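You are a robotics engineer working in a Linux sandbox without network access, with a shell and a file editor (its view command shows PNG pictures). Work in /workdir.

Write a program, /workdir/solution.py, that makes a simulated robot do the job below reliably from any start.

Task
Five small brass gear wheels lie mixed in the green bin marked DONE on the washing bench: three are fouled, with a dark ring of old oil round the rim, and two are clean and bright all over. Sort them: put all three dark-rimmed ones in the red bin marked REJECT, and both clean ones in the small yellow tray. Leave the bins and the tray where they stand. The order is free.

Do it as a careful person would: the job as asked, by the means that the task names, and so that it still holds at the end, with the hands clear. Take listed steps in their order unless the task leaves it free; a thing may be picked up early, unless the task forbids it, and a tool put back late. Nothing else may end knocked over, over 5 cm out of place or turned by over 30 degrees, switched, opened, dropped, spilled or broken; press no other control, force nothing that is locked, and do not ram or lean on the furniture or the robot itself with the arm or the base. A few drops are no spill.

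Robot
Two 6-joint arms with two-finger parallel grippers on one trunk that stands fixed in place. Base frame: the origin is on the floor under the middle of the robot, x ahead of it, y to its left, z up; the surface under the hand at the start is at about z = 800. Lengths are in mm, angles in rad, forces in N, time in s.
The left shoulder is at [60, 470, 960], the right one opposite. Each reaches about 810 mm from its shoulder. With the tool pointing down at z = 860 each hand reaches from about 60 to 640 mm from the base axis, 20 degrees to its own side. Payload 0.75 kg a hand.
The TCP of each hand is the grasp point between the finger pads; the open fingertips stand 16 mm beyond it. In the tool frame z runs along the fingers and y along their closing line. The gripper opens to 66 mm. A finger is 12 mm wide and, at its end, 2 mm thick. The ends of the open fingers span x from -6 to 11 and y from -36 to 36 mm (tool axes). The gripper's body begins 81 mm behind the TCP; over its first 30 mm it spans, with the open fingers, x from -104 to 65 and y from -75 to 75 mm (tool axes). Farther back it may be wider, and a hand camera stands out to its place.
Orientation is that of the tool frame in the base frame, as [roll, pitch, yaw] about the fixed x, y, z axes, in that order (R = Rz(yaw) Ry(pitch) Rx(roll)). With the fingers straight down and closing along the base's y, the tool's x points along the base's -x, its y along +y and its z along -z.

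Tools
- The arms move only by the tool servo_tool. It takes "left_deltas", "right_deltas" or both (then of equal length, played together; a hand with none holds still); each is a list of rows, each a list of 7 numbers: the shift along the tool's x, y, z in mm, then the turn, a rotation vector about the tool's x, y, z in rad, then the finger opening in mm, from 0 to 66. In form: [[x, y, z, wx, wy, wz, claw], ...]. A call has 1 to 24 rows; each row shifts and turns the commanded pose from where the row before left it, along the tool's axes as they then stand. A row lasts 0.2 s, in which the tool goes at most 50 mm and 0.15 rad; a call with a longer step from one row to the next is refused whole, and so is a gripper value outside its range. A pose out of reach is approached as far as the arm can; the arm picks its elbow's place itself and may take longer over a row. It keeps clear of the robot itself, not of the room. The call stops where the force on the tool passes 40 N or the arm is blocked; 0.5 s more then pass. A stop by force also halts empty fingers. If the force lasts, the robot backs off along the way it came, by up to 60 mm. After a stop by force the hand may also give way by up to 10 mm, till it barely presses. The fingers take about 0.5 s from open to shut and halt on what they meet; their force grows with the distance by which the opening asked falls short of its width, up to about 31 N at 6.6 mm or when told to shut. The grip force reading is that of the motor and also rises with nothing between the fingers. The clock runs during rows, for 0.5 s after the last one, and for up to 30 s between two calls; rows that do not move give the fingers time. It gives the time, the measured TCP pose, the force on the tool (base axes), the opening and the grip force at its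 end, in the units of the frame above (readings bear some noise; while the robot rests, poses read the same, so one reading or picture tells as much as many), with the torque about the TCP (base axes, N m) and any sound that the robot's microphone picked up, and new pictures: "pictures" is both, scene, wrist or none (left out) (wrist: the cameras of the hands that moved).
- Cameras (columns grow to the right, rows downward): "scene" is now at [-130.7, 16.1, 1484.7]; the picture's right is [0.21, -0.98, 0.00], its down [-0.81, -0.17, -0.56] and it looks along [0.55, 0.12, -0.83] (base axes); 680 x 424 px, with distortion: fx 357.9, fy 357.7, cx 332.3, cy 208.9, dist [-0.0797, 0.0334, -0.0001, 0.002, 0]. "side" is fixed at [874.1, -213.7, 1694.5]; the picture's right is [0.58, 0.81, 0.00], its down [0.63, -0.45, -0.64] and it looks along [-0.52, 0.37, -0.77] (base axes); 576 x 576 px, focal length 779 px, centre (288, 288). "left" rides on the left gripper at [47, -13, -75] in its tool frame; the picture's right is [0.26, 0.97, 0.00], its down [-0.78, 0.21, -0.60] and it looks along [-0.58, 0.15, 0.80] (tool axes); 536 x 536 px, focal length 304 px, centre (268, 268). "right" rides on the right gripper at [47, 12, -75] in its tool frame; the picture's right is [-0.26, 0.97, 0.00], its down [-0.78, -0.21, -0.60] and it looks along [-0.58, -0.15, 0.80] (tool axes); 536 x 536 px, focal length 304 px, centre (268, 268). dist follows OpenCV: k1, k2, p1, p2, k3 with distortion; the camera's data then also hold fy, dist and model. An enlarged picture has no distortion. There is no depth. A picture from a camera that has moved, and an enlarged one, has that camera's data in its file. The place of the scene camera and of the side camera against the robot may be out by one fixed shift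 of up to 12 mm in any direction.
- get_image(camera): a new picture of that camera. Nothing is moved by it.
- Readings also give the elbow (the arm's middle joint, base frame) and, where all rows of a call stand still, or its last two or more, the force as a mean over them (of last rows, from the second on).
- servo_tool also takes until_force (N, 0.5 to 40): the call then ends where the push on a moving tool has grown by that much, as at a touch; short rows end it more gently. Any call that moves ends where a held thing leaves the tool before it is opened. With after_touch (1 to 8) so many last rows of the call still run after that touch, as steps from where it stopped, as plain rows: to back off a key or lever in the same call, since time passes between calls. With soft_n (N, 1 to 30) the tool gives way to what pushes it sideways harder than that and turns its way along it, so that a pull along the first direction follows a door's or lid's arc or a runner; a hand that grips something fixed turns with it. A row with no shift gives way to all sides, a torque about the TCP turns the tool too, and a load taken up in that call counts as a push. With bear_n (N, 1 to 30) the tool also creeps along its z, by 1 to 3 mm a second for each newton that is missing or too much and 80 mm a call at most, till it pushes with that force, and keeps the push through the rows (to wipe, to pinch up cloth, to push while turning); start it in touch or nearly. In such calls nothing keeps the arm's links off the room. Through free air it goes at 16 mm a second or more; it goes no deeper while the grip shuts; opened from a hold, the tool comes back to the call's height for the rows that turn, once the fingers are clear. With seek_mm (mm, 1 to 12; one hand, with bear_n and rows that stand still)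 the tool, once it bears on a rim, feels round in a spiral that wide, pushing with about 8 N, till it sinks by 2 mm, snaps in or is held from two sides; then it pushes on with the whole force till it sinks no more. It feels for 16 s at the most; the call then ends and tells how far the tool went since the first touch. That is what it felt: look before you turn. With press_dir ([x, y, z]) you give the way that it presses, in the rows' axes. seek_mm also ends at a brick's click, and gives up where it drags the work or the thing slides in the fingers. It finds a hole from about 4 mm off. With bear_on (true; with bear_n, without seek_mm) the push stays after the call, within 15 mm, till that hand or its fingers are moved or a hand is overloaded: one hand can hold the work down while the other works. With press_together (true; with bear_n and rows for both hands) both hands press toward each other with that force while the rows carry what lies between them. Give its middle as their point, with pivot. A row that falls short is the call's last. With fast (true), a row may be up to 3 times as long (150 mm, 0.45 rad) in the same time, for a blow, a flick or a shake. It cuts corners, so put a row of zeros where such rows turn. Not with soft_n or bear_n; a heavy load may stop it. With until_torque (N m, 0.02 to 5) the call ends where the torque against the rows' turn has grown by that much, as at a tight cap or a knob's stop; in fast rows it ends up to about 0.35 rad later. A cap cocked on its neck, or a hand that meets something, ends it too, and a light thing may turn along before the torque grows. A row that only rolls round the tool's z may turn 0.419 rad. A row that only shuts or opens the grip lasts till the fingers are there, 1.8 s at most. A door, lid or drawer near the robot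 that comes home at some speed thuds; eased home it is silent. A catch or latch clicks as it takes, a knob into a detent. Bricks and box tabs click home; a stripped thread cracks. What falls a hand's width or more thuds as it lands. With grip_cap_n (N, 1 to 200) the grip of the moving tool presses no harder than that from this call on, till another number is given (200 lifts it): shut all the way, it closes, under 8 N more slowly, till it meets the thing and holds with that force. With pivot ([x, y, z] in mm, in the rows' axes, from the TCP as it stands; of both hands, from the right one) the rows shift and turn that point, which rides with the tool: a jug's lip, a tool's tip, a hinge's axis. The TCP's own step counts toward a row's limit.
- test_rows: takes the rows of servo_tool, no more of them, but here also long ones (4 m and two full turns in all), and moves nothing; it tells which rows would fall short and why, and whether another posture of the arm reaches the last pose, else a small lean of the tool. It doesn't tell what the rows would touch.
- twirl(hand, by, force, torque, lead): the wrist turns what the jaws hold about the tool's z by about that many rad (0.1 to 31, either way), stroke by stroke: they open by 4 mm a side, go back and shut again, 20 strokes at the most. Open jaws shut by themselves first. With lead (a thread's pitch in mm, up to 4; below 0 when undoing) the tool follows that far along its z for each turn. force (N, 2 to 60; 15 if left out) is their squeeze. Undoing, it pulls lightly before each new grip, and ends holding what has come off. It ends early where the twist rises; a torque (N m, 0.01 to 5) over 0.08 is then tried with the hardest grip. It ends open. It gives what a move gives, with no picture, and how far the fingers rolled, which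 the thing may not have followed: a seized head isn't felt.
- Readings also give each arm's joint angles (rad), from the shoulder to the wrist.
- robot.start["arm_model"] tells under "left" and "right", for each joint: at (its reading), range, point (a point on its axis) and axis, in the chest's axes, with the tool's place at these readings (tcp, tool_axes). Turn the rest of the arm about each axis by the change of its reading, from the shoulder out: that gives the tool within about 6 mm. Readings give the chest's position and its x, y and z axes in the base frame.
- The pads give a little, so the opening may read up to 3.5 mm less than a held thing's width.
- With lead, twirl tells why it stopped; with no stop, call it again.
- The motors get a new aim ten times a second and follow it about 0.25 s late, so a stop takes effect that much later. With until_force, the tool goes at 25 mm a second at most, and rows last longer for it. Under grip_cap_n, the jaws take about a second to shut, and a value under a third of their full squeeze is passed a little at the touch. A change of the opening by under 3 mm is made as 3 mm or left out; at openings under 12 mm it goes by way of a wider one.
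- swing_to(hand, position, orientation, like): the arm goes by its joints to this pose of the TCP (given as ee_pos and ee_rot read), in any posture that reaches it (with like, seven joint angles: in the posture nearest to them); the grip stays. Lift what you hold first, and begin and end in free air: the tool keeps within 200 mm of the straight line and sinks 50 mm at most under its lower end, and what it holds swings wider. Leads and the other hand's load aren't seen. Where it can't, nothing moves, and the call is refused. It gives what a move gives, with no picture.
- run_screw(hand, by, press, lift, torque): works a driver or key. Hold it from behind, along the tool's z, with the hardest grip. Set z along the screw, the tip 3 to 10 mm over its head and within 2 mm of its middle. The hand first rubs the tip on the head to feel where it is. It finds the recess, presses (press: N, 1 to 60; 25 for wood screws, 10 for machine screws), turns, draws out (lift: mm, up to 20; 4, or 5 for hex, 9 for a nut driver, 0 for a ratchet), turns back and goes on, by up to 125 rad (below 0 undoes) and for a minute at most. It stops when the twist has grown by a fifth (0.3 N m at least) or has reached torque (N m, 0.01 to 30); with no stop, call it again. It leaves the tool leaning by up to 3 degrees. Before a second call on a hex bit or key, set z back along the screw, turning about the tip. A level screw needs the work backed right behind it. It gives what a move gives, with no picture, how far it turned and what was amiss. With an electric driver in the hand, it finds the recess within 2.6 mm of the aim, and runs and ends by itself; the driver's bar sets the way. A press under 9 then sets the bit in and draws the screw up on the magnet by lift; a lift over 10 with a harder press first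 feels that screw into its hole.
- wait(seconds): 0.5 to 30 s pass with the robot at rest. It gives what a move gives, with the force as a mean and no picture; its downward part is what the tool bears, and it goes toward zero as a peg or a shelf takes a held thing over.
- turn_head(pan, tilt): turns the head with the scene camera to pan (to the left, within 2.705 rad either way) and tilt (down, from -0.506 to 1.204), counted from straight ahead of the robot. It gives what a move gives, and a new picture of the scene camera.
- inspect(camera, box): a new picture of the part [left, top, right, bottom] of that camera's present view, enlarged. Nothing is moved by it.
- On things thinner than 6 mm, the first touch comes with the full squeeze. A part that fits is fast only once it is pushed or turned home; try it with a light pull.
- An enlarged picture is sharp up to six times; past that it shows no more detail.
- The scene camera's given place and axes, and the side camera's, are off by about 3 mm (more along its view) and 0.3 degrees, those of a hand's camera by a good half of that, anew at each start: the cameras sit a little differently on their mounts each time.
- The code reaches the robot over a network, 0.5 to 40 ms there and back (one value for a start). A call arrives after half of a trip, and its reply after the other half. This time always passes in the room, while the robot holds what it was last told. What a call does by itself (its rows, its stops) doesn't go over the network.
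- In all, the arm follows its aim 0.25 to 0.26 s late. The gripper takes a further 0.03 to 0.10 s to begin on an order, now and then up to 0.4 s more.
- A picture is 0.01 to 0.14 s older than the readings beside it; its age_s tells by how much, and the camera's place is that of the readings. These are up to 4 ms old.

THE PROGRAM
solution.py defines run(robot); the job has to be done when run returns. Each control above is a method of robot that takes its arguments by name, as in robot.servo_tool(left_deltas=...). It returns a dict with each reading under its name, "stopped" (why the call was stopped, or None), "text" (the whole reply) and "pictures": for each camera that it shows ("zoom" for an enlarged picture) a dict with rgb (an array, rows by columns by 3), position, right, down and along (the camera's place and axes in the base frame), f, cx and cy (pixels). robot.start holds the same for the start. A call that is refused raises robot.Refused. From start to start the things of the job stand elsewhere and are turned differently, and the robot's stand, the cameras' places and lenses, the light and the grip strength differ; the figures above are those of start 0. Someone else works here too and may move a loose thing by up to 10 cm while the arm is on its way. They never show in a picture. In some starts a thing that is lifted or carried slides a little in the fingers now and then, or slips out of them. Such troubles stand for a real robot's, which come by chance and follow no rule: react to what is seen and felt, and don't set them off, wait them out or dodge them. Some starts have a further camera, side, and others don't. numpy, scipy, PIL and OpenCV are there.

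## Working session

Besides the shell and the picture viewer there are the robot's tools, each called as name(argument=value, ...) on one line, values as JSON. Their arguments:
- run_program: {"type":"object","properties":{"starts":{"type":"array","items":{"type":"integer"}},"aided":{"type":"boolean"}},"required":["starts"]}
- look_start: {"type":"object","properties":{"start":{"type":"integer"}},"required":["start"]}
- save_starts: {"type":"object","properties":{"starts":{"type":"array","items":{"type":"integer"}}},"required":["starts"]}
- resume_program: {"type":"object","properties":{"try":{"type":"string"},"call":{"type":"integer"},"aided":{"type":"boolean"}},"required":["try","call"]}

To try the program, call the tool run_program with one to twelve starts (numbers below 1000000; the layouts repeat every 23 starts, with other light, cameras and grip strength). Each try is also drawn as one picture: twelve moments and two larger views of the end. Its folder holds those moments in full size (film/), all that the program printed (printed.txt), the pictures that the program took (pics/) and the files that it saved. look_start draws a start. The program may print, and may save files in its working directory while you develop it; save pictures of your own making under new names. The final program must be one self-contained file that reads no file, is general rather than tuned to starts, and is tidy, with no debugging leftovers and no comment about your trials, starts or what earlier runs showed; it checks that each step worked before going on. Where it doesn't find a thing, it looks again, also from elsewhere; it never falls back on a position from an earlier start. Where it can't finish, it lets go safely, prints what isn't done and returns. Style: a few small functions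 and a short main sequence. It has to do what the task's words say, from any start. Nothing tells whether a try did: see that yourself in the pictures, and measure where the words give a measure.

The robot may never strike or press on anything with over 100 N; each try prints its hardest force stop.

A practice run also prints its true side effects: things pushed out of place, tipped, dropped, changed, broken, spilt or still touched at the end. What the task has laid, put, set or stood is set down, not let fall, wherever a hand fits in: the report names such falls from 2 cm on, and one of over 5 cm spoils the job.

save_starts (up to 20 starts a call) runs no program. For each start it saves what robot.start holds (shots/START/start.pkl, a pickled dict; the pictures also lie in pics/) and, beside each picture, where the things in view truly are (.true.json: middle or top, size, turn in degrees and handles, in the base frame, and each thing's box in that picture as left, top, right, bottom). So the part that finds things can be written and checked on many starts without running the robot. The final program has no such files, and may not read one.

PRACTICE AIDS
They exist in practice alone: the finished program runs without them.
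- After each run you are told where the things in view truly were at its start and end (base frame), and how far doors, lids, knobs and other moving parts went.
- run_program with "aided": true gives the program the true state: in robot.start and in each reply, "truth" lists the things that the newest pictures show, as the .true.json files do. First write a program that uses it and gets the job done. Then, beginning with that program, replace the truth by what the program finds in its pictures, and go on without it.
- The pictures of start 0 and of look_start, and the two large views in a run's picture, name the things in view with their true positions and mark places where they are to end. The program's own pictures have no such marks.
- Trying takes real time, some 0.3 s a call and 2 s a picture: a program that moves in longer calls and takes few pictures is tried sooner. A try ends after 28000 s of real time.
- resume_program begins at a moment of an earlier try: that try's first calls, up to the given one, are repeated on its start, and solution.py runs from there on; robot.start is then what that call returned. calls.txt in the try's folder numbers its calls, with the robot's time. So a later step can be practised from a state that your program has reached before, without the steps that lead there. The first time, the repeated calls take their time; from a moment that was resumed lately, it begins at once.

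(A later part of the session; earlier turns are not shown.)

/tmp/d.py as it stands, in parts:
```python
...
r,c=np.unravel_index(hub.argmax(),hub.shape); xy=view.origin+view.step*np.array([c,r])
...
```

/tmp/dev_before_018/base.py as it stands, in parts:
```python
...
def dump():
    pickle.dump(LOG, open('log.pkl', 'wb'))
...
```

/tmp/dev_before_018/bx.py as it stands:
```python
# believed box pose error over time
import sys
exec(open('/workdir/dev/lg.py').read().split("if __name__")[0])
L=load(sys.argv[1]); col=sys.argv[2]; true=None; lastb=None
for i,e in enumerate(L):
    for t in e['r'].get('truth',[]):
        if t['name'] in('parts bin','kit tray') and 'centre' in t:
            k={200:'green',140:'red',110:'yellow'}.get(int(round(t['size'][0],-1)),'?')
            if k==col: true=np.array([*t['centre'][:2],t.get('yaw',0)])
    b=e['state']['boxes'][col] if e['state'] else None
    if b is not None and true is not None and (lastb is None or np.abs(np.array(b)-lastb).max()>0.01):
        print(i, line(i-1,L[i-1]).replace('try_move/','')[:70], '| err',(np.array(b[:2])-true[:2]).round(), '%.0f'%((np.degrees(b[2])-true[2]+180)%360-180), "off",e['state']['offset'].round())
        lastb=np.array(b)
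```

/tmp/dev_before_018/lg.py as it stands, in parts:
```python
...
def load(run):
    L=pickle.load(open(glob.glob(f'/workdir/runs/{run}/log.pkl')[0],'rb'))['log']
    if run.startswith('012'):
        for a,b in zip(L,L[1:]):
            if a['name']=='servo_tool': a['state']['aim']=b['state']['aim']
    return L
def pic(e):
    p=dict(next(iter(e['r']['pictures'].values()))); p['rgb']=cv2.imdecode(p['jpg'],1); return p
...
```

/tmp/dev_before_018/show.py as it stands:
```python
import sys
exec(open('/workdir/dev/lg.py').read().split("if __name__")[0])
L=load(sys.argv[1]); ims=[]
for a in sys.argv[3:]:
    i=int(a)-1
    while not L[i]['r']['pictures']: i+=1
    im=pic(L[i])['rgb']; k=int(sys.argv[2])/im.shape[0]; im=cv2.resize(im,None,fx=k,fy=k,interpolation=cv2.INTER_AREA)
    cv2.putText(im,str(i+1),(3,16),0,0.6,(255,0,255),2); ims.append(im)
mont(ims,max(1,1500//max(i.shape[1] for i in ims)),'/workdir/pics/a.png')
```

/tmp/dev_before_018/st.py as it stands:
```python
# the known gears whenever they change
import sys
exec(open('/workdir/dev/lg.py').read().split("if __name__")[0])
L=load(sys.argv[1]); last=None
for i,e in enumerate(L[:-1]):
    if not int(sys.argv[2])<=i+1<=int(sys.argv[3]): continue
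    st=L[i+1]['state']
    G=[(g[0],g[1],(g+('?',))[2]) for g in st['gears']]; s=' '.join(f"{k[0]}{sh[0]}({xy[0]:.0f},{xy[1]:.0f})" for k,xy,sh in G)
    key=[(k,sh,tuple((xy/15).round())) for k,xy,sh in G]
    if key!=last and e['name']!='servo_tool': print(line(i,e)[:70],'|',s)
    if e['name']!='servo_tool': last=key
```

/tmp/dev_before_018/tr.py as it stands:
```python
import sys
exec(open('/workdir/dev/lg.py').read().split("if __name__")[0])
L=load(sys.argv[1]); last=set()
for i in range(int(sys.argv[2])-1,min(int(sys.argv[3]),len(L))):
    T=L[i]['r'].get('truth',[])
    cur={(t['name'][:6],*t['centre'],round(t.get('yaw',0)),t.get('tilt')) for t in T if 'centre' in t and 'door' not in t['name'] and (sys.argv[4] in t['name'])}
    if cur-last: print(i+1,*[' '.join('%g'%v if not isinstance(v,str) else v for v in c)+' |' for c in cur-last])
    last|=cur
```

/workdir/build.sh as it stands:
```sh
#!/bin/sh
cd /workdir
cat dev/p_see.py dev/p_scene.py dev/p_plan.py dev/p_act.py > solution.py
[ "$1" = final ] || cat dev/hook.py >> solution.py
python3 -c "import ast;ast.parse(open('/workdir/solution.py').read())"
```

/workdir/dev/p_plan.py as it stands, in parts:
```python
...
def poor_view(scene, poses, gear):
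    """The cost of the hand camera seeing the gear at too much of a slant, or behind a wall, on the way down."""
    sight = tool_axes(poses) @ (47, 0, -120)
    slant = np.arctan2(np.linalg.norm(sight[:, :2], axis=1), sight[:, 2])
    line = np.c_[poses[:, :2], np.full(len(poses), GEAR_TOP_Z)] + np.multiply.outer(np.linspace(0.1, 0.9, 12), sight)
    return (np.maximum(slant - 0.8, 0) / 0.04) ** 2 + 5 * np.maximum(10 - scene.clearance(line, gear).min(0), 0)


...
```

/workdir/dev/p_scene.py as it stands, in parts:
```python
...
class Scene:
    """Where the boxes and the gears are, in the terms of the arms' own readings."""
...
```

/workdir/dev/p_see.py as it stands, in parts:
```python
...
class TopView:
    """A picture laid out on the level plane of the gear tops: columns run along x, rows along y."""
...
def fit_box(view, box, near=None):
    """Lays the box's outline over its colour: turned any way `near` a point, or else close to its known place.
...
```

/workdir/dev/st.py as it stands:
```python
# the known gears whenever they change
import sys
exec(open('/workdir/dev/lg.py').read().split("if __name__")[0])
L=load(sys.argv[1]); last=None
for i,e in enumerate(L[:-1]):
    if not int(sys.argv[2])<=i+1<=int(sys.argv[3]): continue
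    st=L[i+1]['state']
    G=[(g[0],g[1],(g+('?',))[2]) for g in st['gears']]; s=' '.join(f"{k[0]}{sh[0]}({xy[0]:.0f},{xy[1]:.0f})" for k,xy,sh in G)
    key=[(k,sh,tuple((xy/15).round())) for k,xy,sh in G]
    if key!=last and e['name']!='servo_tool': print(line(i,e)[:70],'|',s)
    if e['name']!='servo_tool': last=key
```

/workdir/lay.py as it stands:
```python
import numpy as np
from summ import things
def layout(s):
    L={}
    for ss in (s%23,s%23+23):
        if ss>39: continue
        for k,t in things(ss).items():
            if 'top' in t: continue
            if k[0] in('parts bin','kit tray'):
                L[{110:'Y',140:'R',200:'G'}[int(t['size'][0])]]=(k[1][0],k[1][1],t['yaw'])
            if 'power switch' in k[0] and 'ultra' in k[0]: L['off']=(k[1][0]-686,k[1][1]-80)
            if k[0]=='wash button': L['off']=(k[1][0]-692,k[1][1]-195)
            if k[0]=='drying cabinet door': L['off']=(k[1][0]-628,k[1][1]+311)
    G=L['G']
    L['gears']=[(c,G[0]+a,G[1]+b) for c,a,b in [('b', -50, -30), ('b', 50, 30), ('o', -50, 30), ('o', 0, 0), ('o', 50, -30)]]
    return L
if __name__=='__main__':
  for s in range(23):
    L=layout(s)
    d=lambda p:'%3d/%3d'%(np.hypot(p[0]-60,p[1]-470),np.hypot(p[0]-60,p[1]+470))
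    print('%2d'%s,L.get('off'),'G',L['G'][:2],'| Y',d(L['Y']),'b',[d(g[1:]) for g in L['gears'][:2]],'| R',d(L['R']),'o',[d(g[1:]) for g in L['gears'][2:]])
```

```bash
cd /workdir && sed -i 's|np.maximum(slant - 0.8, 0) / 0.04|np.maximum(slant - 0.88, 0) / 0.04|' dev/p_plan.py && (python3 dev/t_plan.py v 1 10 > /tmp/a1 & python3 dev/t_plan.py v 18 21 > /tmp/a2; wait); cat /tmp/a1 /tmp/a2 | cut -c1-160
```

```text
1 r c [ 405. -118.] 1 z12 p  1 r-0 y-109 c18 b 87 -> y [-1. 12.] 6 z12 p  3 r 2 y 174 c10 b  5
1 l f [405. -58.] 10 z16 p-17 r-6 y  89 c14 b 98 -> r [-1.  1.] 1 z13 p -5 r-0 y  -3 c25 b 70
1 r f [455. -88.] 1 z13 p  5 r 0 y  -1 c20 b  9 -> r [  4. -56.] 12 z20 p 20 r-5 y  66 c11 b151
1 r f [ 505. -118.] 2 z15 p 13 r 4 y -58 c20 b  7 -> g [-40. -72.] 1 z15 p 12 r 2 y  98 c16 b101
1 l f [383. -48.] 8 z13 p-13 r-0 y  85 c10 b109 -> r [-2. 50.] 1 z14 p -6 r-1 y-103 c16 b109
1 r c [505. -58.] 1 z14 p 19 r-2 y  55 c21 b  8 -> y [ 21. -22.] 22 z16 p 31 r-4 y  63 c 5 b  3
1 rcY 1+6 | lfR 10+1 | rfR 1+12 | rfG 2+1 | lfR 8+1 | rcY 1+22 48s
10 l f [455.  41.] 4 z14 p -2 r-5 y 107 c17 b 96 -> r [16.  6.] 0 z12 p -1 r-0 y -92 c19 b114
10 l f [505.  11.] 5 z15 p 29 r-2 y   3 c14 b 63 -> r [-32.  -2.] 2 z14 p 10 r 0 y -98 c15 b107
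10 r c [455. -19.] 4 z16 p 26 r-3 y  -7 c17 b101 -> y [ -1. -17.] 4 z14 p  8 r-2 y -42 c12 b 44
10 l f [555. -19.] 10 z17 p 31 r 4 y -51 c14 b 26 -> r [  4. -49.] 3 z14 p 13 r 2 y  -5 c14 b 45
10 r c [555.  41.] 22 z16 p 36 r-3 y  44 c14 b 31 -> y [-2. 25.] 10 z13 p 20 r-1 y 137 c10 b 57
10 lfR 4+0 | lfR 5+2 | rcY 4+4 | lfR 10+3 | rcY 22+10 23s
18 r c [ 455. -132.] 1 z12 p  1 r 1 y-109 c18 b 88 -> y [ 0. 19.] 2 z14 p -2 r 0 y  54 c14 b 28
18 r c [555. -72.] 2 z15 p 22 r-3 y  52 c16 b 11 -> y [ -7. -24.] 8 z16 p 17 r-4 y  49 c12 b 21
18 r f [455. -72.] 0 z13 p  5 r-1 y 111 c18 b 86 -> g [-30. -72.] 1 z15 p 10 r 3 y  94 c16 b104
18 l f [433. -72.] 20 z16 p 30 r-2 y  -8 c 4 b134 -> r [-1.  3.] 2 z14 p  7 r 0 y -12 c22 b 85
18 r f [ 505. -102.] 1 z13 p 10 r-0 y   0 c20 b 20 -> g [-18. -72.] 1 z13 p 13 r-0 y 138 c17 b100
18 l f [433. -84.] 21 z17 p 31 r-4 y -11 c 4 b134 -> r [  4. -47.] 2 z15 p 16 r-3 y -91 c16 b112
18 r f [ 555. -132.] 5 z16 p 29 r 2 y -39 c20 b 15 -> g [-18. -72.] 1 z14 p 17 r-0 y 134 c18 b 92
18 l f [433. -84.] 21 z17 p 31 r-4 y -11 c 4 b134 -> r [-2. 52.] 3 z15 p 22 r-1 y -86 c14 b112
18 rcY 1+2 | rcY 2+8 | rfG 0+1 | lfR 20+2 | rfG 1+1 | lfR 21+2 | rfG 5+1 | lfR 21+3 67s
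21 r c [455. -58.] 1 z15 p 16 r-3 y  59 c19 b  8 -> y [15. -1.] 4 z15 p  5 r-3 y  75 c12 b  7
21 l f [355. -58.] 8 z15 p -3 r-6 y  66 c13 b 95 -> r [ 1. -3.] 0 z12 p  0 r-0 y -59 c18 b 72
21 r c [ 355. -118.] 1 z12 p -0 r 0 y-105 c16 b 88 -> y [-25.   4.] 14 z16 p 13 r-8 y  81 c12 b  4
21 l f [405. -88.] 14 z17 p 21 r 6 y -50 c12 b 63 -> r [ -2. -52.] 2 z14 p  6 r 2 y   8 c16 b 94
21 r f [ 455. -118.] 2 z14 p 20 r 2 y -54 c23 b  8 -> g [-28. -72.] 1 z15 p 14 r 2 y  99 c16 b100
21 l f [333. -60.] 5 z14 p 19 r 1 y  -2 c13 b110 -> r [-2. 48.] 2 z14 p 14 r-0 y   8 c14 b 10
21 rcY 1+4 | lfR 8+0 | rcY 1+14 | lfR 14+2 | rfG 2+1 | lfR 5+2 26s
```

```bash
cd /workdir && ./build.sh
```

```text
(no output)
```

run_program(starts=[109,155,125,133], aided=true)

```text
start 109: the program ran to its end; ended at 254 s after 197 calls; force stops 1, the hardest at 40 N; side effects: none; picture: runs/018_start109/film.png
truly, at the start (base frame, mm): oily pinion middle [455.0, -218.0, 812.0], turned 90.0 degrees; inspection reject bin top [431.0, 55.0, 804.0], turned -164.0 degrees; oily pinion middle [405.0, -188.0, 812.0], turned 90.0 degrees; oily pinion middle [505.0, -248.0, 812.0], turned 90.0 degrees; brass pinion middle [405.0, -248.0, 812.0], turned 90.0 degrees; first kit tray top [516.0, -458.0, 803.0], turned 113.0 degrees; brass pinion middle [505.0, -188.0, 812.0], turned 90.0 degrees; drying cabinet door middle [628.0, -361.0, 1000.0], turned to 0.0 degrees (shut 0.0, open 110.0); drying heat dial middle [636.0, -605.0, 1025.0], turned to 0.0 degrees (shut 0.0, open 120.0); kit tray middle [516.0, -458.0, 820.0], turned 111.0 degrees; parts bin middle [455.0, -218.0, 845.0], turned -90.0 degrees; cleaner lid middle [738.0, 340.0, 953.0], turned to -0.0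 degrees (shut 0.0, open 100.0)
truly, at the end (base frame, mm): oily pinion middle [399.0, 63.0, 812.0], turned 114.0 degrees; inspection reject bin top [417.0, 52.0, 804.0], turned -160.0 degrees; oily pinion middle [425.0, -4.0, 812.0], turned 91.0 degrees; oily pinion middle [447.0, 55.0, 812.0], turned 145.0 degrees; brass pinion middle [503.0, -462.0, 818.0], turned -66.0 degrees; first kit tray top [512.0, -455.0, 803.0], turned 113.0 degrees; kit tray middle [512.0, -455.0, 820.0], turned 111.0 degrees; drying heat dial middle [636.0, -605.0, 1025.0], turned to 0.0 degrees (shut 0.0, open 120.0); drying cabinet power switch middle [636.0, -715.0, 1025.0], turned to 0.0 degrees (shut 0.0, open 90.0); side panel middle [505.0, 840.0, 815.0], turned -90.0 degrees
truly, parts that move: drying cabinet door turns from 0 (shut) to 110 (open) degrees: 0 at the start, 0 to 0 on the way, 0 at the end; drying heat dial turns from 0 (shut) to 120 (open) degrees: 0 at the start, 0 to 0 on the way, 0 at the end; cleaner lid turns from 0 (shut) to 100 (open) degrees: -0 at the start, -0 to -0 on the way, -0 at the end; ultrasonic cleaner power switch turns from 0 (shut) to 90 (open) degrees: 0 at the start, 0 to 0 on the way, 0 at the end; wash button slides from 0 (shut) to 4 (open) mm: -0 at the start, -0 to -0 on the way, -0 at the end; wash time dial turns from 0 (shut) to 60 (open) degrees: 0 at the start, 0 to 0 on the way, 0 at the end; washing bench second drawer slides from 0 (shut) to 331 (open) mm: 0 at the start, 0 to 0 on the way, 0 at the end; drying cabinet power switch turns from 0 (shut) to 90 (open) degrees: 0 at the start, 0 to 0 on the way, 0 at the end
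34 right clean [ 478. -195.] -> yellow 
55 right fouled [ 393. -187.] -> red 
78 right fouled [ 493. -259.] -> red 
Trouble: something is in the way of the right hand.
103 right fouled [ 447. -232.] -> red 
   STOP call 123 stopped in row 1 (right hand): the force on the tool passed its limit at 40 N (the readings are from after the stop); the commanded pose is now the me
128 right clean [ 395. -249.] -> yellow 
152 right fouled [ 502. -254.] -> red 
Done: 3 of 3 fouled gears are in the red box.
Done: 2 of 2 clean gears are in the yellow box.

start 155: the program ran to its end; ended at 212 s after 154 calls; force stops 0; side effects: none; picture: runs/018_start155/film.png
truly, at the start (base frame, mm): oily pinion middle [455.0, -218.0, 812.0], turned 90.0 degrees; inspection reject bin top [431.0, 55.0, 804.0], turned -164.0 degrees; oily pinion middle [405.0, -188.0, 812.0], turned 90.0 degrees; oily pinion middle [505.0, -248.0, 812.0], turned 90.0 degrees; brass pinion middle [405.0, -248.0, 812.0], turned 90.0 degrees; first kit tray top [516.0, -458.0, 803.0], turned 113.0 degrees; brass pinion middle [505.0, -188.0, 812.0], turned 90.0 degrees; drying cabinet door middle [628.0, -361.0, 1000.0], turned to 0.0 degrees (shut 0.0, open 110.0); parts bin middle [455.0, -218.0, 845.0], turned -90.0 degrees; cleaner lid middle [738.0, 340.0, 953.0], turned to -0.0 degrees (shut 0.0, open 100.0); kit tray middle [516.0, -458.0, 820.0], turned 111.0 degrees
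truly, at the end (base frame, mm): oily pinion middle [434.0, -14.0, 812.0], turned 75.0 degrees; inspection reject bin top [425.0, 48.0, 804.0], turned -164.0 degrees; oily pinion middle [396.0, 38.0, 812.0], turned 16.0 degrees; oily pinion middle [445.0, 57.0, 812.0], turned 176.0 degrees; brass pinion middle [516.0, -468.0, 811.0], turned 88.0 degrees; first kit tray top [509.0, -455.0, 803.0], turned 113.0 degrees; brass pinion middle [489.0, -444.0, 811.0], turned -116.0 degrees; kit tray middle [509.0, -455.0, 820.0], turned 111.0 degrees; drying heat dial middle [636.0, -605.0, 1025.0], turned to 0.0 degrees (shut 0.0, open 120.0); drying cabinet power switch middle [636.0, -715.0, 1025.0], turned to 0.0 degrees (shut 0.0, open 90.0); side panel middle [505.0, 840.0, 815.0], turned -90.0 degrees
truly, parts that move: drying cabinet door turns from 0 (shut) to 110 (open) degrees: 0 at the start, 0 to 0 on the way, 0 at the end; cleaner lid turns from 0 (shut) to 100 (open) degrees: -0 at the start, -0 to -0 on the way, -0 at the end; drying heat dial turns from 0 (shut) to 120 (open) degrees: 0 at the start, 0 to 0 on the way, 0 at the end; drying cabinet power switch turns from 0 (shut) to 90 (open) degrees: 0 at the start, 0 to 0 on the way, 0 at the end; ultrasonic cleaner power switch turns from 0 (shut) to 90 (open) degrees: 0 at the start, 0 to 0 on the way, 0 at the end; wash time dial turns from 0 (shut) to 60 (open) degrees: 0 at the start, 0 to 0 on the way, 0 at the end; wash button slides from 0 (shut) to 4 (open) mm: -0 at the start, -0 to -0 on the way, -0 at the end; washing bench second drawer slides from 0 (shut) to 331 (open) mm: 0 at the start, 0 to 0 on the way, 0 at the end
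18 right clean [ 511. -182.] -> yellow 
45 right fouled [ 452. -223.] -> red 
68 right fouled [ 405. -178.] -> red 
93 right fouled [ 501. -257.] -> red 
116 right clean [ 401. -245.] -> yellow 
Done: 3 of 3 fouled gears are in the red box.
Done: 2 of 2 clean gears are in the yellow box.

start 125: the program ran to its end; ended at 194 s after 131 calls; force stops 0; side effects: none; picture: runs/018_start125/film.png
truly, at the start (base frame, mm): oily pinion middle [505.0, 11.0, 812.0], turned 90.0 degrees; inspection reject bin top [435.0, 243.0, 804.0], turned 83.0 degrees; oily pinion middle [455.0, 41.0, 812.0], turned 90.0 degrees; oily pinion middle [555.0, -19.0, 812.0], turned 90.0 degrees; brass pinion middle [455.0, -19.0, 812.0], turned 90.0 degrees; first kit tray top [475.0, -227.0, 803.0], turned 44.0 degrees; brass pinion middle [555.0, 41.0, 812.0], turned 90.0 degrees; parts bin middle [435.0, 243.0, 835.0], turned 83.0 degrees; kit tray middle [475.0, -227.0, 820.0], turned 43.0 degrees; parts bin middle [505.0, 11.0, 845.0], turned -90.0 degrees; wash button middle [742.0, 145.0, 962.0], slid to -0.0 (shut 0.0, open 4.0); drying cabinet door middle [678.0, -361.0, 1000.0], turned to 0.0 degrees (shut 0.0, open 110.0); ultrasonic cleaner power switch middle [736.0, 30.0, 957.0], turned to 0.0 degrees (shut 0.0, open 90.0); washing bench first drawer middle [548.0, 70.0, 676.0], slid to 0.0 (shut 0.0, open 331.0); wash time dial middle [736.0, 90.0, 882.0], turned to 0.0 degrees (shut 0.0, open 60.0)
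truly, at the end (base frame, mm): oily pinion middle [490.0, 235.0, 812.0], turned 84.0 degrees; inspection reject bin top [435.0, 243.0, 804.0], turned 83.0 degrees; oily pinion middle [427.0, 239.0, 812.0], turned 93.0 degrees; oily pinion middle [376.0, 250.0, 812.0], turned -57.0 degrees; brass pinion middle [477.0, -241.0, 811.0], turned 50.0 degrees; first kit tray top [475.0, -227.0, 803.0], turned 45.0 degrees; brass pinion middle [486.0, -196.0, 811.0], turned 109.0 degrees
truly, parts that move: wash button slides from 0 (shut) to 4 (open) mm: -0 at the start, -0 to -0 on the way, -0 at the end; drying cabinet door turns from 0 (shut) to 110 (open) degrees: 0 at the start, 0 to 0 on the way, 0 at the end; ultrasonic cleaner power switch turns from 0 (shut) to 90 (open) degrees: 0 at the start, 0 to 0 on the way, 0 at the end; washing bench first drawer slides from 0 (shut) to 331 (open) mm: 0 at the start, 0 to 0 on the way, 0 at the end; wash time dial turns from 0 (shut) to 60 (open) degrees: 0 at the start, 0 to 0 on the way, 0 at the end; cleaner lid turns from 0 (shut) to 100 (open) degrees: -0 at the start, -0 to -0 on the way, -0 at the end; drying heat dial turns from 0 (shut) to 120 (open) degrees: 0 at the start, 0 to 0 on the way, 0 at the end
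6 left fouled [457.  38.] -> red 
28 right clean [453. -22.] -> yellow 
52 left fouled [507.   2.] -> red 
76 left fouled [548. -19.] -> red 
99 right clean [552.  41.] -> yellow 
Done: 3 of 3 fouled gears are in the red box.
Done: 2 of 2 clean gears are in the yellow box.

start 133: the program ran to its end; ended at 425 s after 258 calls; force stops 0; side effects: none; picture: runs/018_start133/film.png
truly, at the start (base frame, mm): oily pinion middle [505.0, -102.0, 812.0], turned 90.0 degrees; inspection reject bin top [430.0, 150.0, 804.0], turned -180.0 degrees; oily pinion middle [455.0, -72.0, 812.0], turned 90.0 degrees; oily pinion middle [555.0, -132.0, 812.0], turned 90.0 degrees; brass pinion middle [455.0, -132.0, 812.0], turned 90.0 degrees; first kit tray top [516.0, -381.0, 803.0], turned 146.0 degrees; brass pinion middle [555.0, -72.0, 812.0], turned 90.0 degrees; parts bin middle [430.0, 150.0, 835.0], turned -180.0 degrees; parts bin middle [505.0, -102.0, 845.0], turned -90.0 degrees; drying cabinet door middle [678.0, -311.0, 1000.0], turned to 0.0 degrees (shut 0.0, open 110.0); kit tray middle [516.0, -381.0, 820.0], turned 144.0 degrees
truly, at the end (base frame, mm): oily pinion middle [422.0, 156.0, 812.0], turned 42.0 degrees; inspection reject bin top [430.0, 150.0, 804.0], turned -180.0 degrees; oily pinion middle [416.0, 205.0, 812.0], turned 26.0 degrees; oily pinion middle [431.0, 100.0, 812.0], turned 92.0 degrees; brass pinion middle [529.0, -365.0, 811.0], turned 80.0 degrees; first kit tray top [516.0, -381.0, 803.0], turned 146.0 degrees; brass pinion middle [495.0, -405.0, 811.0], turned 89.0 degrees; kit tray middle [516.0, -381.0, 820.0], turned 144.0 degrees; sponge middle [480.0, -880.0, 816.0]
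truly, parts that move: drying cabinet door turns from 0 (shut) to 110 (open) degrees: 0 at the start, 0 to 0 on the way, 0 at the end; ultrasonic cleaner power switch turns from 0 (shut) to 90 (open) degrees: 0 at the start, 0 to 0 on the way, 0 at the end; washing bench first drawer slides from 0 (shut) to 331 (open) mm: 0 at the start, 0 to 0 on the way, 0 at the end; wash time dial turns from 0 (shut) to 60 (open) degrees: 0 at the start, 0 to 0 on the way, 0 at the end; wash button slides from 0 (shut) to 4 (open) mm: -0 at the start, -0 to -0 on the way, -0 at the end; drying heat dial turns from 0 (shut) to 120 (open) degrees: 0 at the start, 0 to 0 on the way, 0 at the end; drying cabinet power switch turns from 0 (shut) to 90 (open) degrees: 0 at the start, 0 to 0 on the way, 0 at the end; washing bench second drawer slides from 0 (shut) to 331 (open) mm: 0 at the start, 0 to 0 on the way, 0 at the end
6 right clean [ 455. -141.] -> yellow 
36 right clean [552. -65.] -> yellow 
61 right fouled [452. -66.] -> green [435. -72.]
   STOP call 71 stopped in row 7 (right hand): the held thing left the tool; the commanded pose is now the measured one
Trouble: the gear slipped out of the right hand.
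77 left fouled [447. -74.] -> red 
Trouble: the left hand missed the gear.
96 right fouled [504. -95.] -> green [423. -72.]
116 left fouled [423. -71.] -> red 
   STOP call 128 stopped in row 6 (left hand): the held thing left the tool; the commanded pose is now the measured one
Trouble: the gear slipped out of the left hand.
134 left fouled [407. -67.] -> red 
158 right fouled [ 560. -127.] -> green [436. -72.]
183 left fouled [437. -68.] -> red 
207 right fouled [ 429. -129.] -> green [423. -72.]
230 left fouled [425. -72.] -> red 
Done: 3 of 3 fouled gears are in the red box.
Done: 2 of 2 clean gears are in the yellow box.
```

```bash
cd /workdir && python3 dev/tr.py 018_start109 40 197 pinion | grep brass | cut -c1-170; python3 dev/lg.py 018_start109 140 152 | cut -c1-170; python3 dev/st.py 018_start109 128 197 | cut -c1-170; python3 dev/bx.py 018_start109 yellow | cut -c1-140 | tail -12;  python3 dev/show.py 018_start109 370 142 145 152 185
```

```text
40 oily p 405 -188 812 90 0 | brass  505 -188 812 90 0 | oily p 455 -218 812 90 0 | brass  405 -248 812 90 0 | oily p 505 -248 812 90 0 |
43 brass  500 -184 812 88 0 |
44 brass  475 -218 933 87 2 |
45 brass  476 -438 943 138 17 |
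47 brass  476 -439 943 138 17 |
48 brass  489 -450 950 172 15 |
49 brass  492 -440 856 173 15 |
51 brass  494 -437 812 176 3 |
52 brass  493 -436 811 175 0 |
53 brass  488 -437 811 178 0 |
137 brass  404 -250 812 89 1 |
138 brass  400 -259 946 87 2 |
139 brass  469 -387 950 -112 19 |
140 brass  481 -432 952 -68 21 |
143 brass  502 -443 863 -66 20 |
145 brass  503 -456 862 -66 20 |
146 brass  512 -460 823 -71 14 |
147 brass  507 -458 819 -76 29 |
149 brass  507 -458 818 -76 29 |
150 brass  503 -462 818 -66 29 |
152 brass  482 -433 811 177 0 |
140 r put_down/hover/travel n7 aim[ 517. -459.  958.] [ 12.  -8. 141.] s437 err[-31.  20.  -8.] F[ 0.  1. -3.] 3 w33.7
141 get_image put_down/hover/scene_picture
142 get_image put_down/hover/look/look_at_box/picture
143 r put_down n7 aim[ 509. -464.  858.] [  9. -10. 142.] s428 err[-3. 11.  3.] F[4. 1. 6.] 7 w33.3
144 get_image put_down/look/look_at_box/picture
145 r put_down/lower n1 aim[ 510. -476.  858.] [  9. -10. 142.] s428 err[-3. 11.  2.] F[4. 1. 6.] 7 w33.3
146 r put_down/lower n5 aim[ 511. -477.  809.] [  9. -10. 142.] s423 err[7. 4. 9.] F[ 5. -1. 10.] 11 w32.7
147 r put_down/lower n1 aim[ 506. -475.  806.] [  9. -10. 142.] s418 err[7. 4. 7.] F[10.  0.  9.] 13 w32.3
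148 r put_down/lower n1 aim[ 506. -475.  809.] [  9. -10. 142.] s419 err[7. 3. 4.] F[ 4. -2.  6.] 7 w32.3
149 r put_down/set_opening n3 aim[ 506. -475.  809.] [  9. -10. 142.] s419 err[5. 6. 3.] F[ 2. -0.  4.] 5 w42.2
150 r put_down/rise n9 aim[ 506. -475.  958.] [  9. -10. 142.] s446 err[-23.  24. -16.] F[ -1.  -1. -11.] 11 w42.2
151 r put_down/set_opening n3 aim[ 506. -475.  958.] [  9. -10. 142.] s446 err[-22.  26. -15.] F[ 2. -0. -9.] 9 w66.0
152 get_image put_down/look/look_at_box/picture
128 get_image put_down/look/look_at_box/picture | fr(502,-255) ct(395,-249) ct(486,-424) fr(405,-16) fr(387,50)
132 get_image pick_up/look_closely/look/look_at_gears/picture | fr(502,-254) ct(399,-251) ct(486,-423) fr(405,-16) fr(387,50)
141 get_image put_down/hover/scene_picture | fr(502,-254) ct(486,-423) fr(405,-16) fr(387,50)
144 get_image put_down/look/look_at_box/picture | fr(502,-254) ct(484,-434) fr(405,-16) fr(387,50)
152 get_image put_down/look/look_at_box/picture | fr(502,-254) ct(475,-427) fr(405,-16) fr(387,50) ct(493,-463)
161 get_image pick_up/picture | fr(499,-263) ct(475,-427) fr(405,-16) fr(387,50) ct(493,-463)
163 get_image pick_up/look_closely/look/look_at_gears/picture | fr(497,-260) ct(476,-427) fr(406,-16) fr(387,50) ct(493,-463)
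172 get_image put_down/hover/scene_picture | ct(476,-427) fr(414,-11) fr(393,54) ct(493,-463)
173 get_image put_down/hover/look/look_at_box/picture | ct(476,-427) fr(414,-16) fr(397,51) ct(493,-463)
176 get_image put_down/look/look_at_box/picture | ct(476,-427) fr(418,-22) fr(404,45) ct(493,-463)
182 get_image put_down/look/look_at_box/picture | ct(476,-427) fr(417,-15) fr(396,54) ct(493,-463) fr(442,40)
190 get_image take_stock/peek/picture | ct(473,-417) fr(415,-9) fr(388,58) ct(496,-453) fr(435,49)
193 get_image take_stock/peek/picture | ct(473,-417) fr(438,-7) fr(410,60) ct(496,-453) fr(458,52)
34 34 get_image take_stock/peek/picture | err [-29.   6.] -5 off [0. 0.]
47 47 get_image put_down/hover/look/look_at_box/picture | err [-13.   8.] -6 off [-12. -15.]
50 50 get_image put_down/look/look_at_box/picture | err [-7.  6.] -6 off [-12. -15.]
55 55 get_image put_down/look/look_at_box/picture | err [-5.  8.] -5 off [-12. -15.]
142 142 get_image put_down/hover/look/look_at_box/picture | err [-10.   5.] -5 off [ -9. -14.]
144 144 get_image put_down/look/look_at_box/picture | err [-6. -3.] -4 off [ -9. -14.]
152 152 get_image put_down/look/look_at_box/picture | err [-8.  2.] -5 off [ -9. -14.]
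```

View /workdir/pics/a.png

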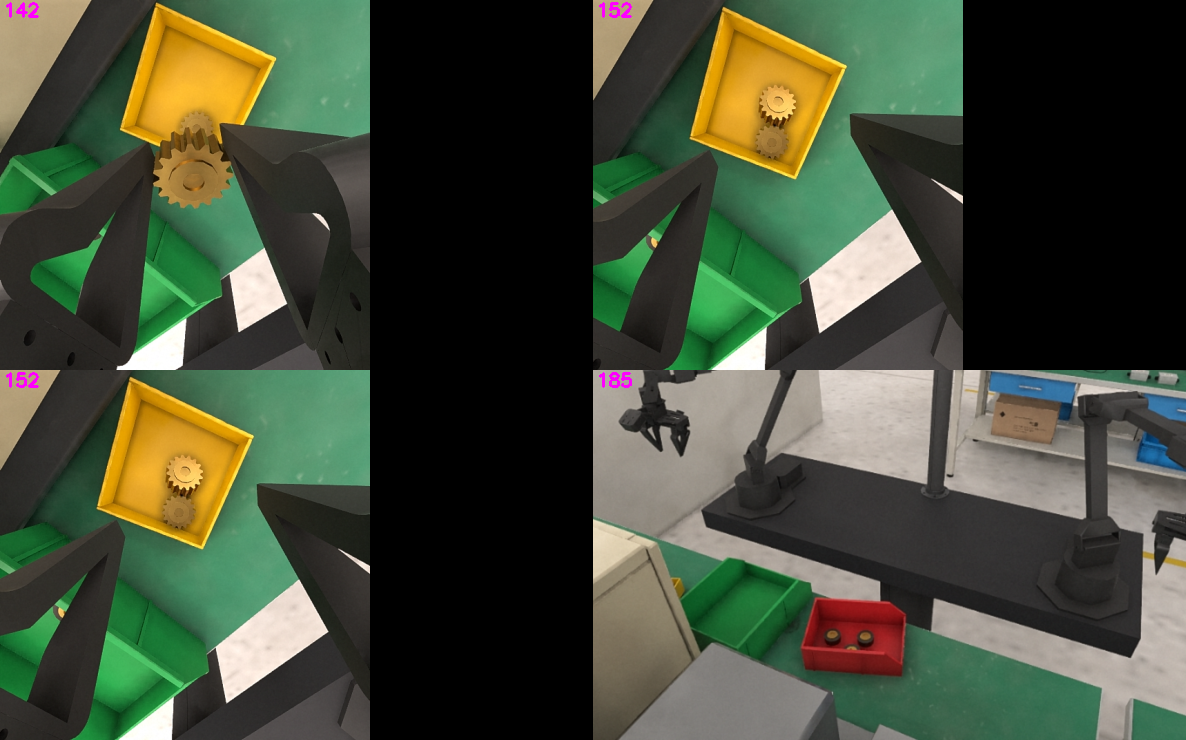

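```bash
cd /workdir && cat > dev/t_rel.py <<'EOF'
# place of a set-down gear within its box: by the release pose, by the look afterwards, by that look against its own box fit
import sys
exec(open('/workdir/dev/lg.py').read().split("if __name__")[0])
OUT=[]
runs=[r.split('/')[-1] for a in sys.argv[2:] for r in sorted(glob.glob('/workdir/runs/'+a))]
for run in runs:
    L=load(run); last={}
    for i,e in enumerate(L[:-1]):
        for t in e['r'].get('truth',[]):
            if t['name'] in('parts bin','kit tray') and 'centre' in t:
                last[{200:'green',140:'red',110:'yellow'}.get(int(round(t['size'][0],-1)),'?')]=np.array([*t['centre'][:2],np.radians(t.get('yaw',0))])
        if 'look_at_box' in e['where'] and 'put_down' in e['where'] and 'hover' not in e['where'] and 'set_opening' in L[i-1]['where']:
            h=e['args']['camera']; a,b=e['state'],L[i+1]['state']; rel=a['gears'][-1][1]
            k=min(('red','yellow'),key=lambda k:np.linalg.norm(rel-np.array(a['boxes'][k][:2])))
            T=[np.array(t['centre'][:2]) for t in e['r'].get('truth',[]) if 'pinion' in t['name'] and 'centre' in t]
            if not T or len(a['gears'])!=len(b['gears']): continue
            t=min(T,key=lambda t:np.linalg.norm(t-rel))
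            if np.linalg.norm(t-rel)>30: continue
            true=t-last[k][:2]; box=Scene().boxes[k]; box.xy=np.array(a['boxes'][k][:2]); box.yaw=a['boxes'][k][2]
            p=pic(e); free=fit_box(TopView(p,box.xy,box.length+40,2.),box,box.xy)
            after=b['gears'][-1][1]
            OUT.append((k,rel-box.xy-true,after-np.array(b['boxes'][k][:2])-true,after-free[0][:2]-true,rel-t,after-t))
pickle.dump(OUT,open(sys.argv[1],'wb'))
EOF
(python3 dev/t_rel.py /tmp/v1.pkl '014_start6*' '013*' '018*' & python3 dev/t_rel.py /tmp/v2.pkl '014_start7*' '016*' '017*' '012_start*'; wait)
python3 - <<'EOF'
import pickle,numpy as np
R=pickle.load(open('/tmp/v1.pkl','rb'))+pickle.load(open('/tmp/v2.pkl','rb'))
for k in ('yellow','red'):
    S=np.array([r[1:] for r in R if r[0]==k]); print(k,len(S))
    for n,v in (('release, in box',S[:,0]),('look, in box',S[:,1]),('look, own fit',S[:,2]),('mean of 1,2',(S[:,0]+S[:,1])/2),('release abs',S[:,3]),('look abs',S[:,4])):
        print('   %-16s'%n,np.percentile(np.linalg.norm(v,axis=1),[50,75,90,100]).round(1))
EOF
```

```text
yellow 64
   release, in box  [ 5.5  8.1 14.5 29.4]
   look, in box     [ 1.9  3.1  5.3 15.5]
   look, own fit    [ 1.6  2.6  4.  12.4]
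   mean of 1,2      [ 3.1  4.4  7.9 20.1]
   release abs      [ 7.6  9.9 12.9 17.1]
   look abs         [ 9.5 12.3 15.8 27.7]
red 101
   release, in box  [ 9.5 12.6 16.6 25.1]
   look, in box     [ 3.2  5.8  9.1 13.9]
   look, own fit    [ 3.9  9.  18.7 41. ]
   mean of 1,2      [ 5.8  9.  11.5 14. ]
   release abs      [ 8.6 12.1 15.4 22.3]
   look abs         [ 8.5 11.5 16.1 21.5]
```

```bash
cd /workdir && cat dev/drop.py && ./build.sh && cat dev/drop.py >> solution.py
```

```text
# ---- practice experiment: let gears fall from the carrying height to see how they come to lie
_put_down = put_down
_DROPS = []
def put_down(scene, arm, box, spots, grasp):
    if len(_DROPS) < 4 and _DROPS.count(id(scene.held)) < 2 and (not _DROPS or _DROPS[-1] != id(scene.held) or len(_DROPS) % 2):
        rng = np.random.default_rng(int(abs(grasp[0] * 1000)))
        green = scene.boxes['green']
        goal = box.world(spots).mean(0)
        line = np.linspace(grasp[:2], goal, 200)
        if len(_DROPS) != 1 and green.holds(grasp[:2]) and not green.holds(goal):
            xy = line[np.flatnonzero(green.holds(line, rng.uniform(9, 20)))[-1]] if green.holds(line, 20).any() else line[0]
        else:
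            xy = line[rng.integers(200)]
        _DROPS.append(id(scene.held))
        _, pose = best_release(scene, arm.hand, box.world(spots), grasp, grasp)
        pose = grasp if pose is None else (grasp + pose) / 2
        arm.travel(at(pose, xy))
        arm.move(np.r_[arm.aim[:2] + xy - tips(arm.pose())[:2], arm.aim[2:]])
        print('   DROP at', tips(arm.pose()).round(), len(_LOG))
        arm.opening = 44
        arm.move(arm.aim + np.r_[8 * (goal - xy) / (np.linalg.norm(goal - xy) + 1), 0, 0, 0, 0])
        arm.set_opening(6)
    return _put_down(scene, arm, box, spots, grasp)
```

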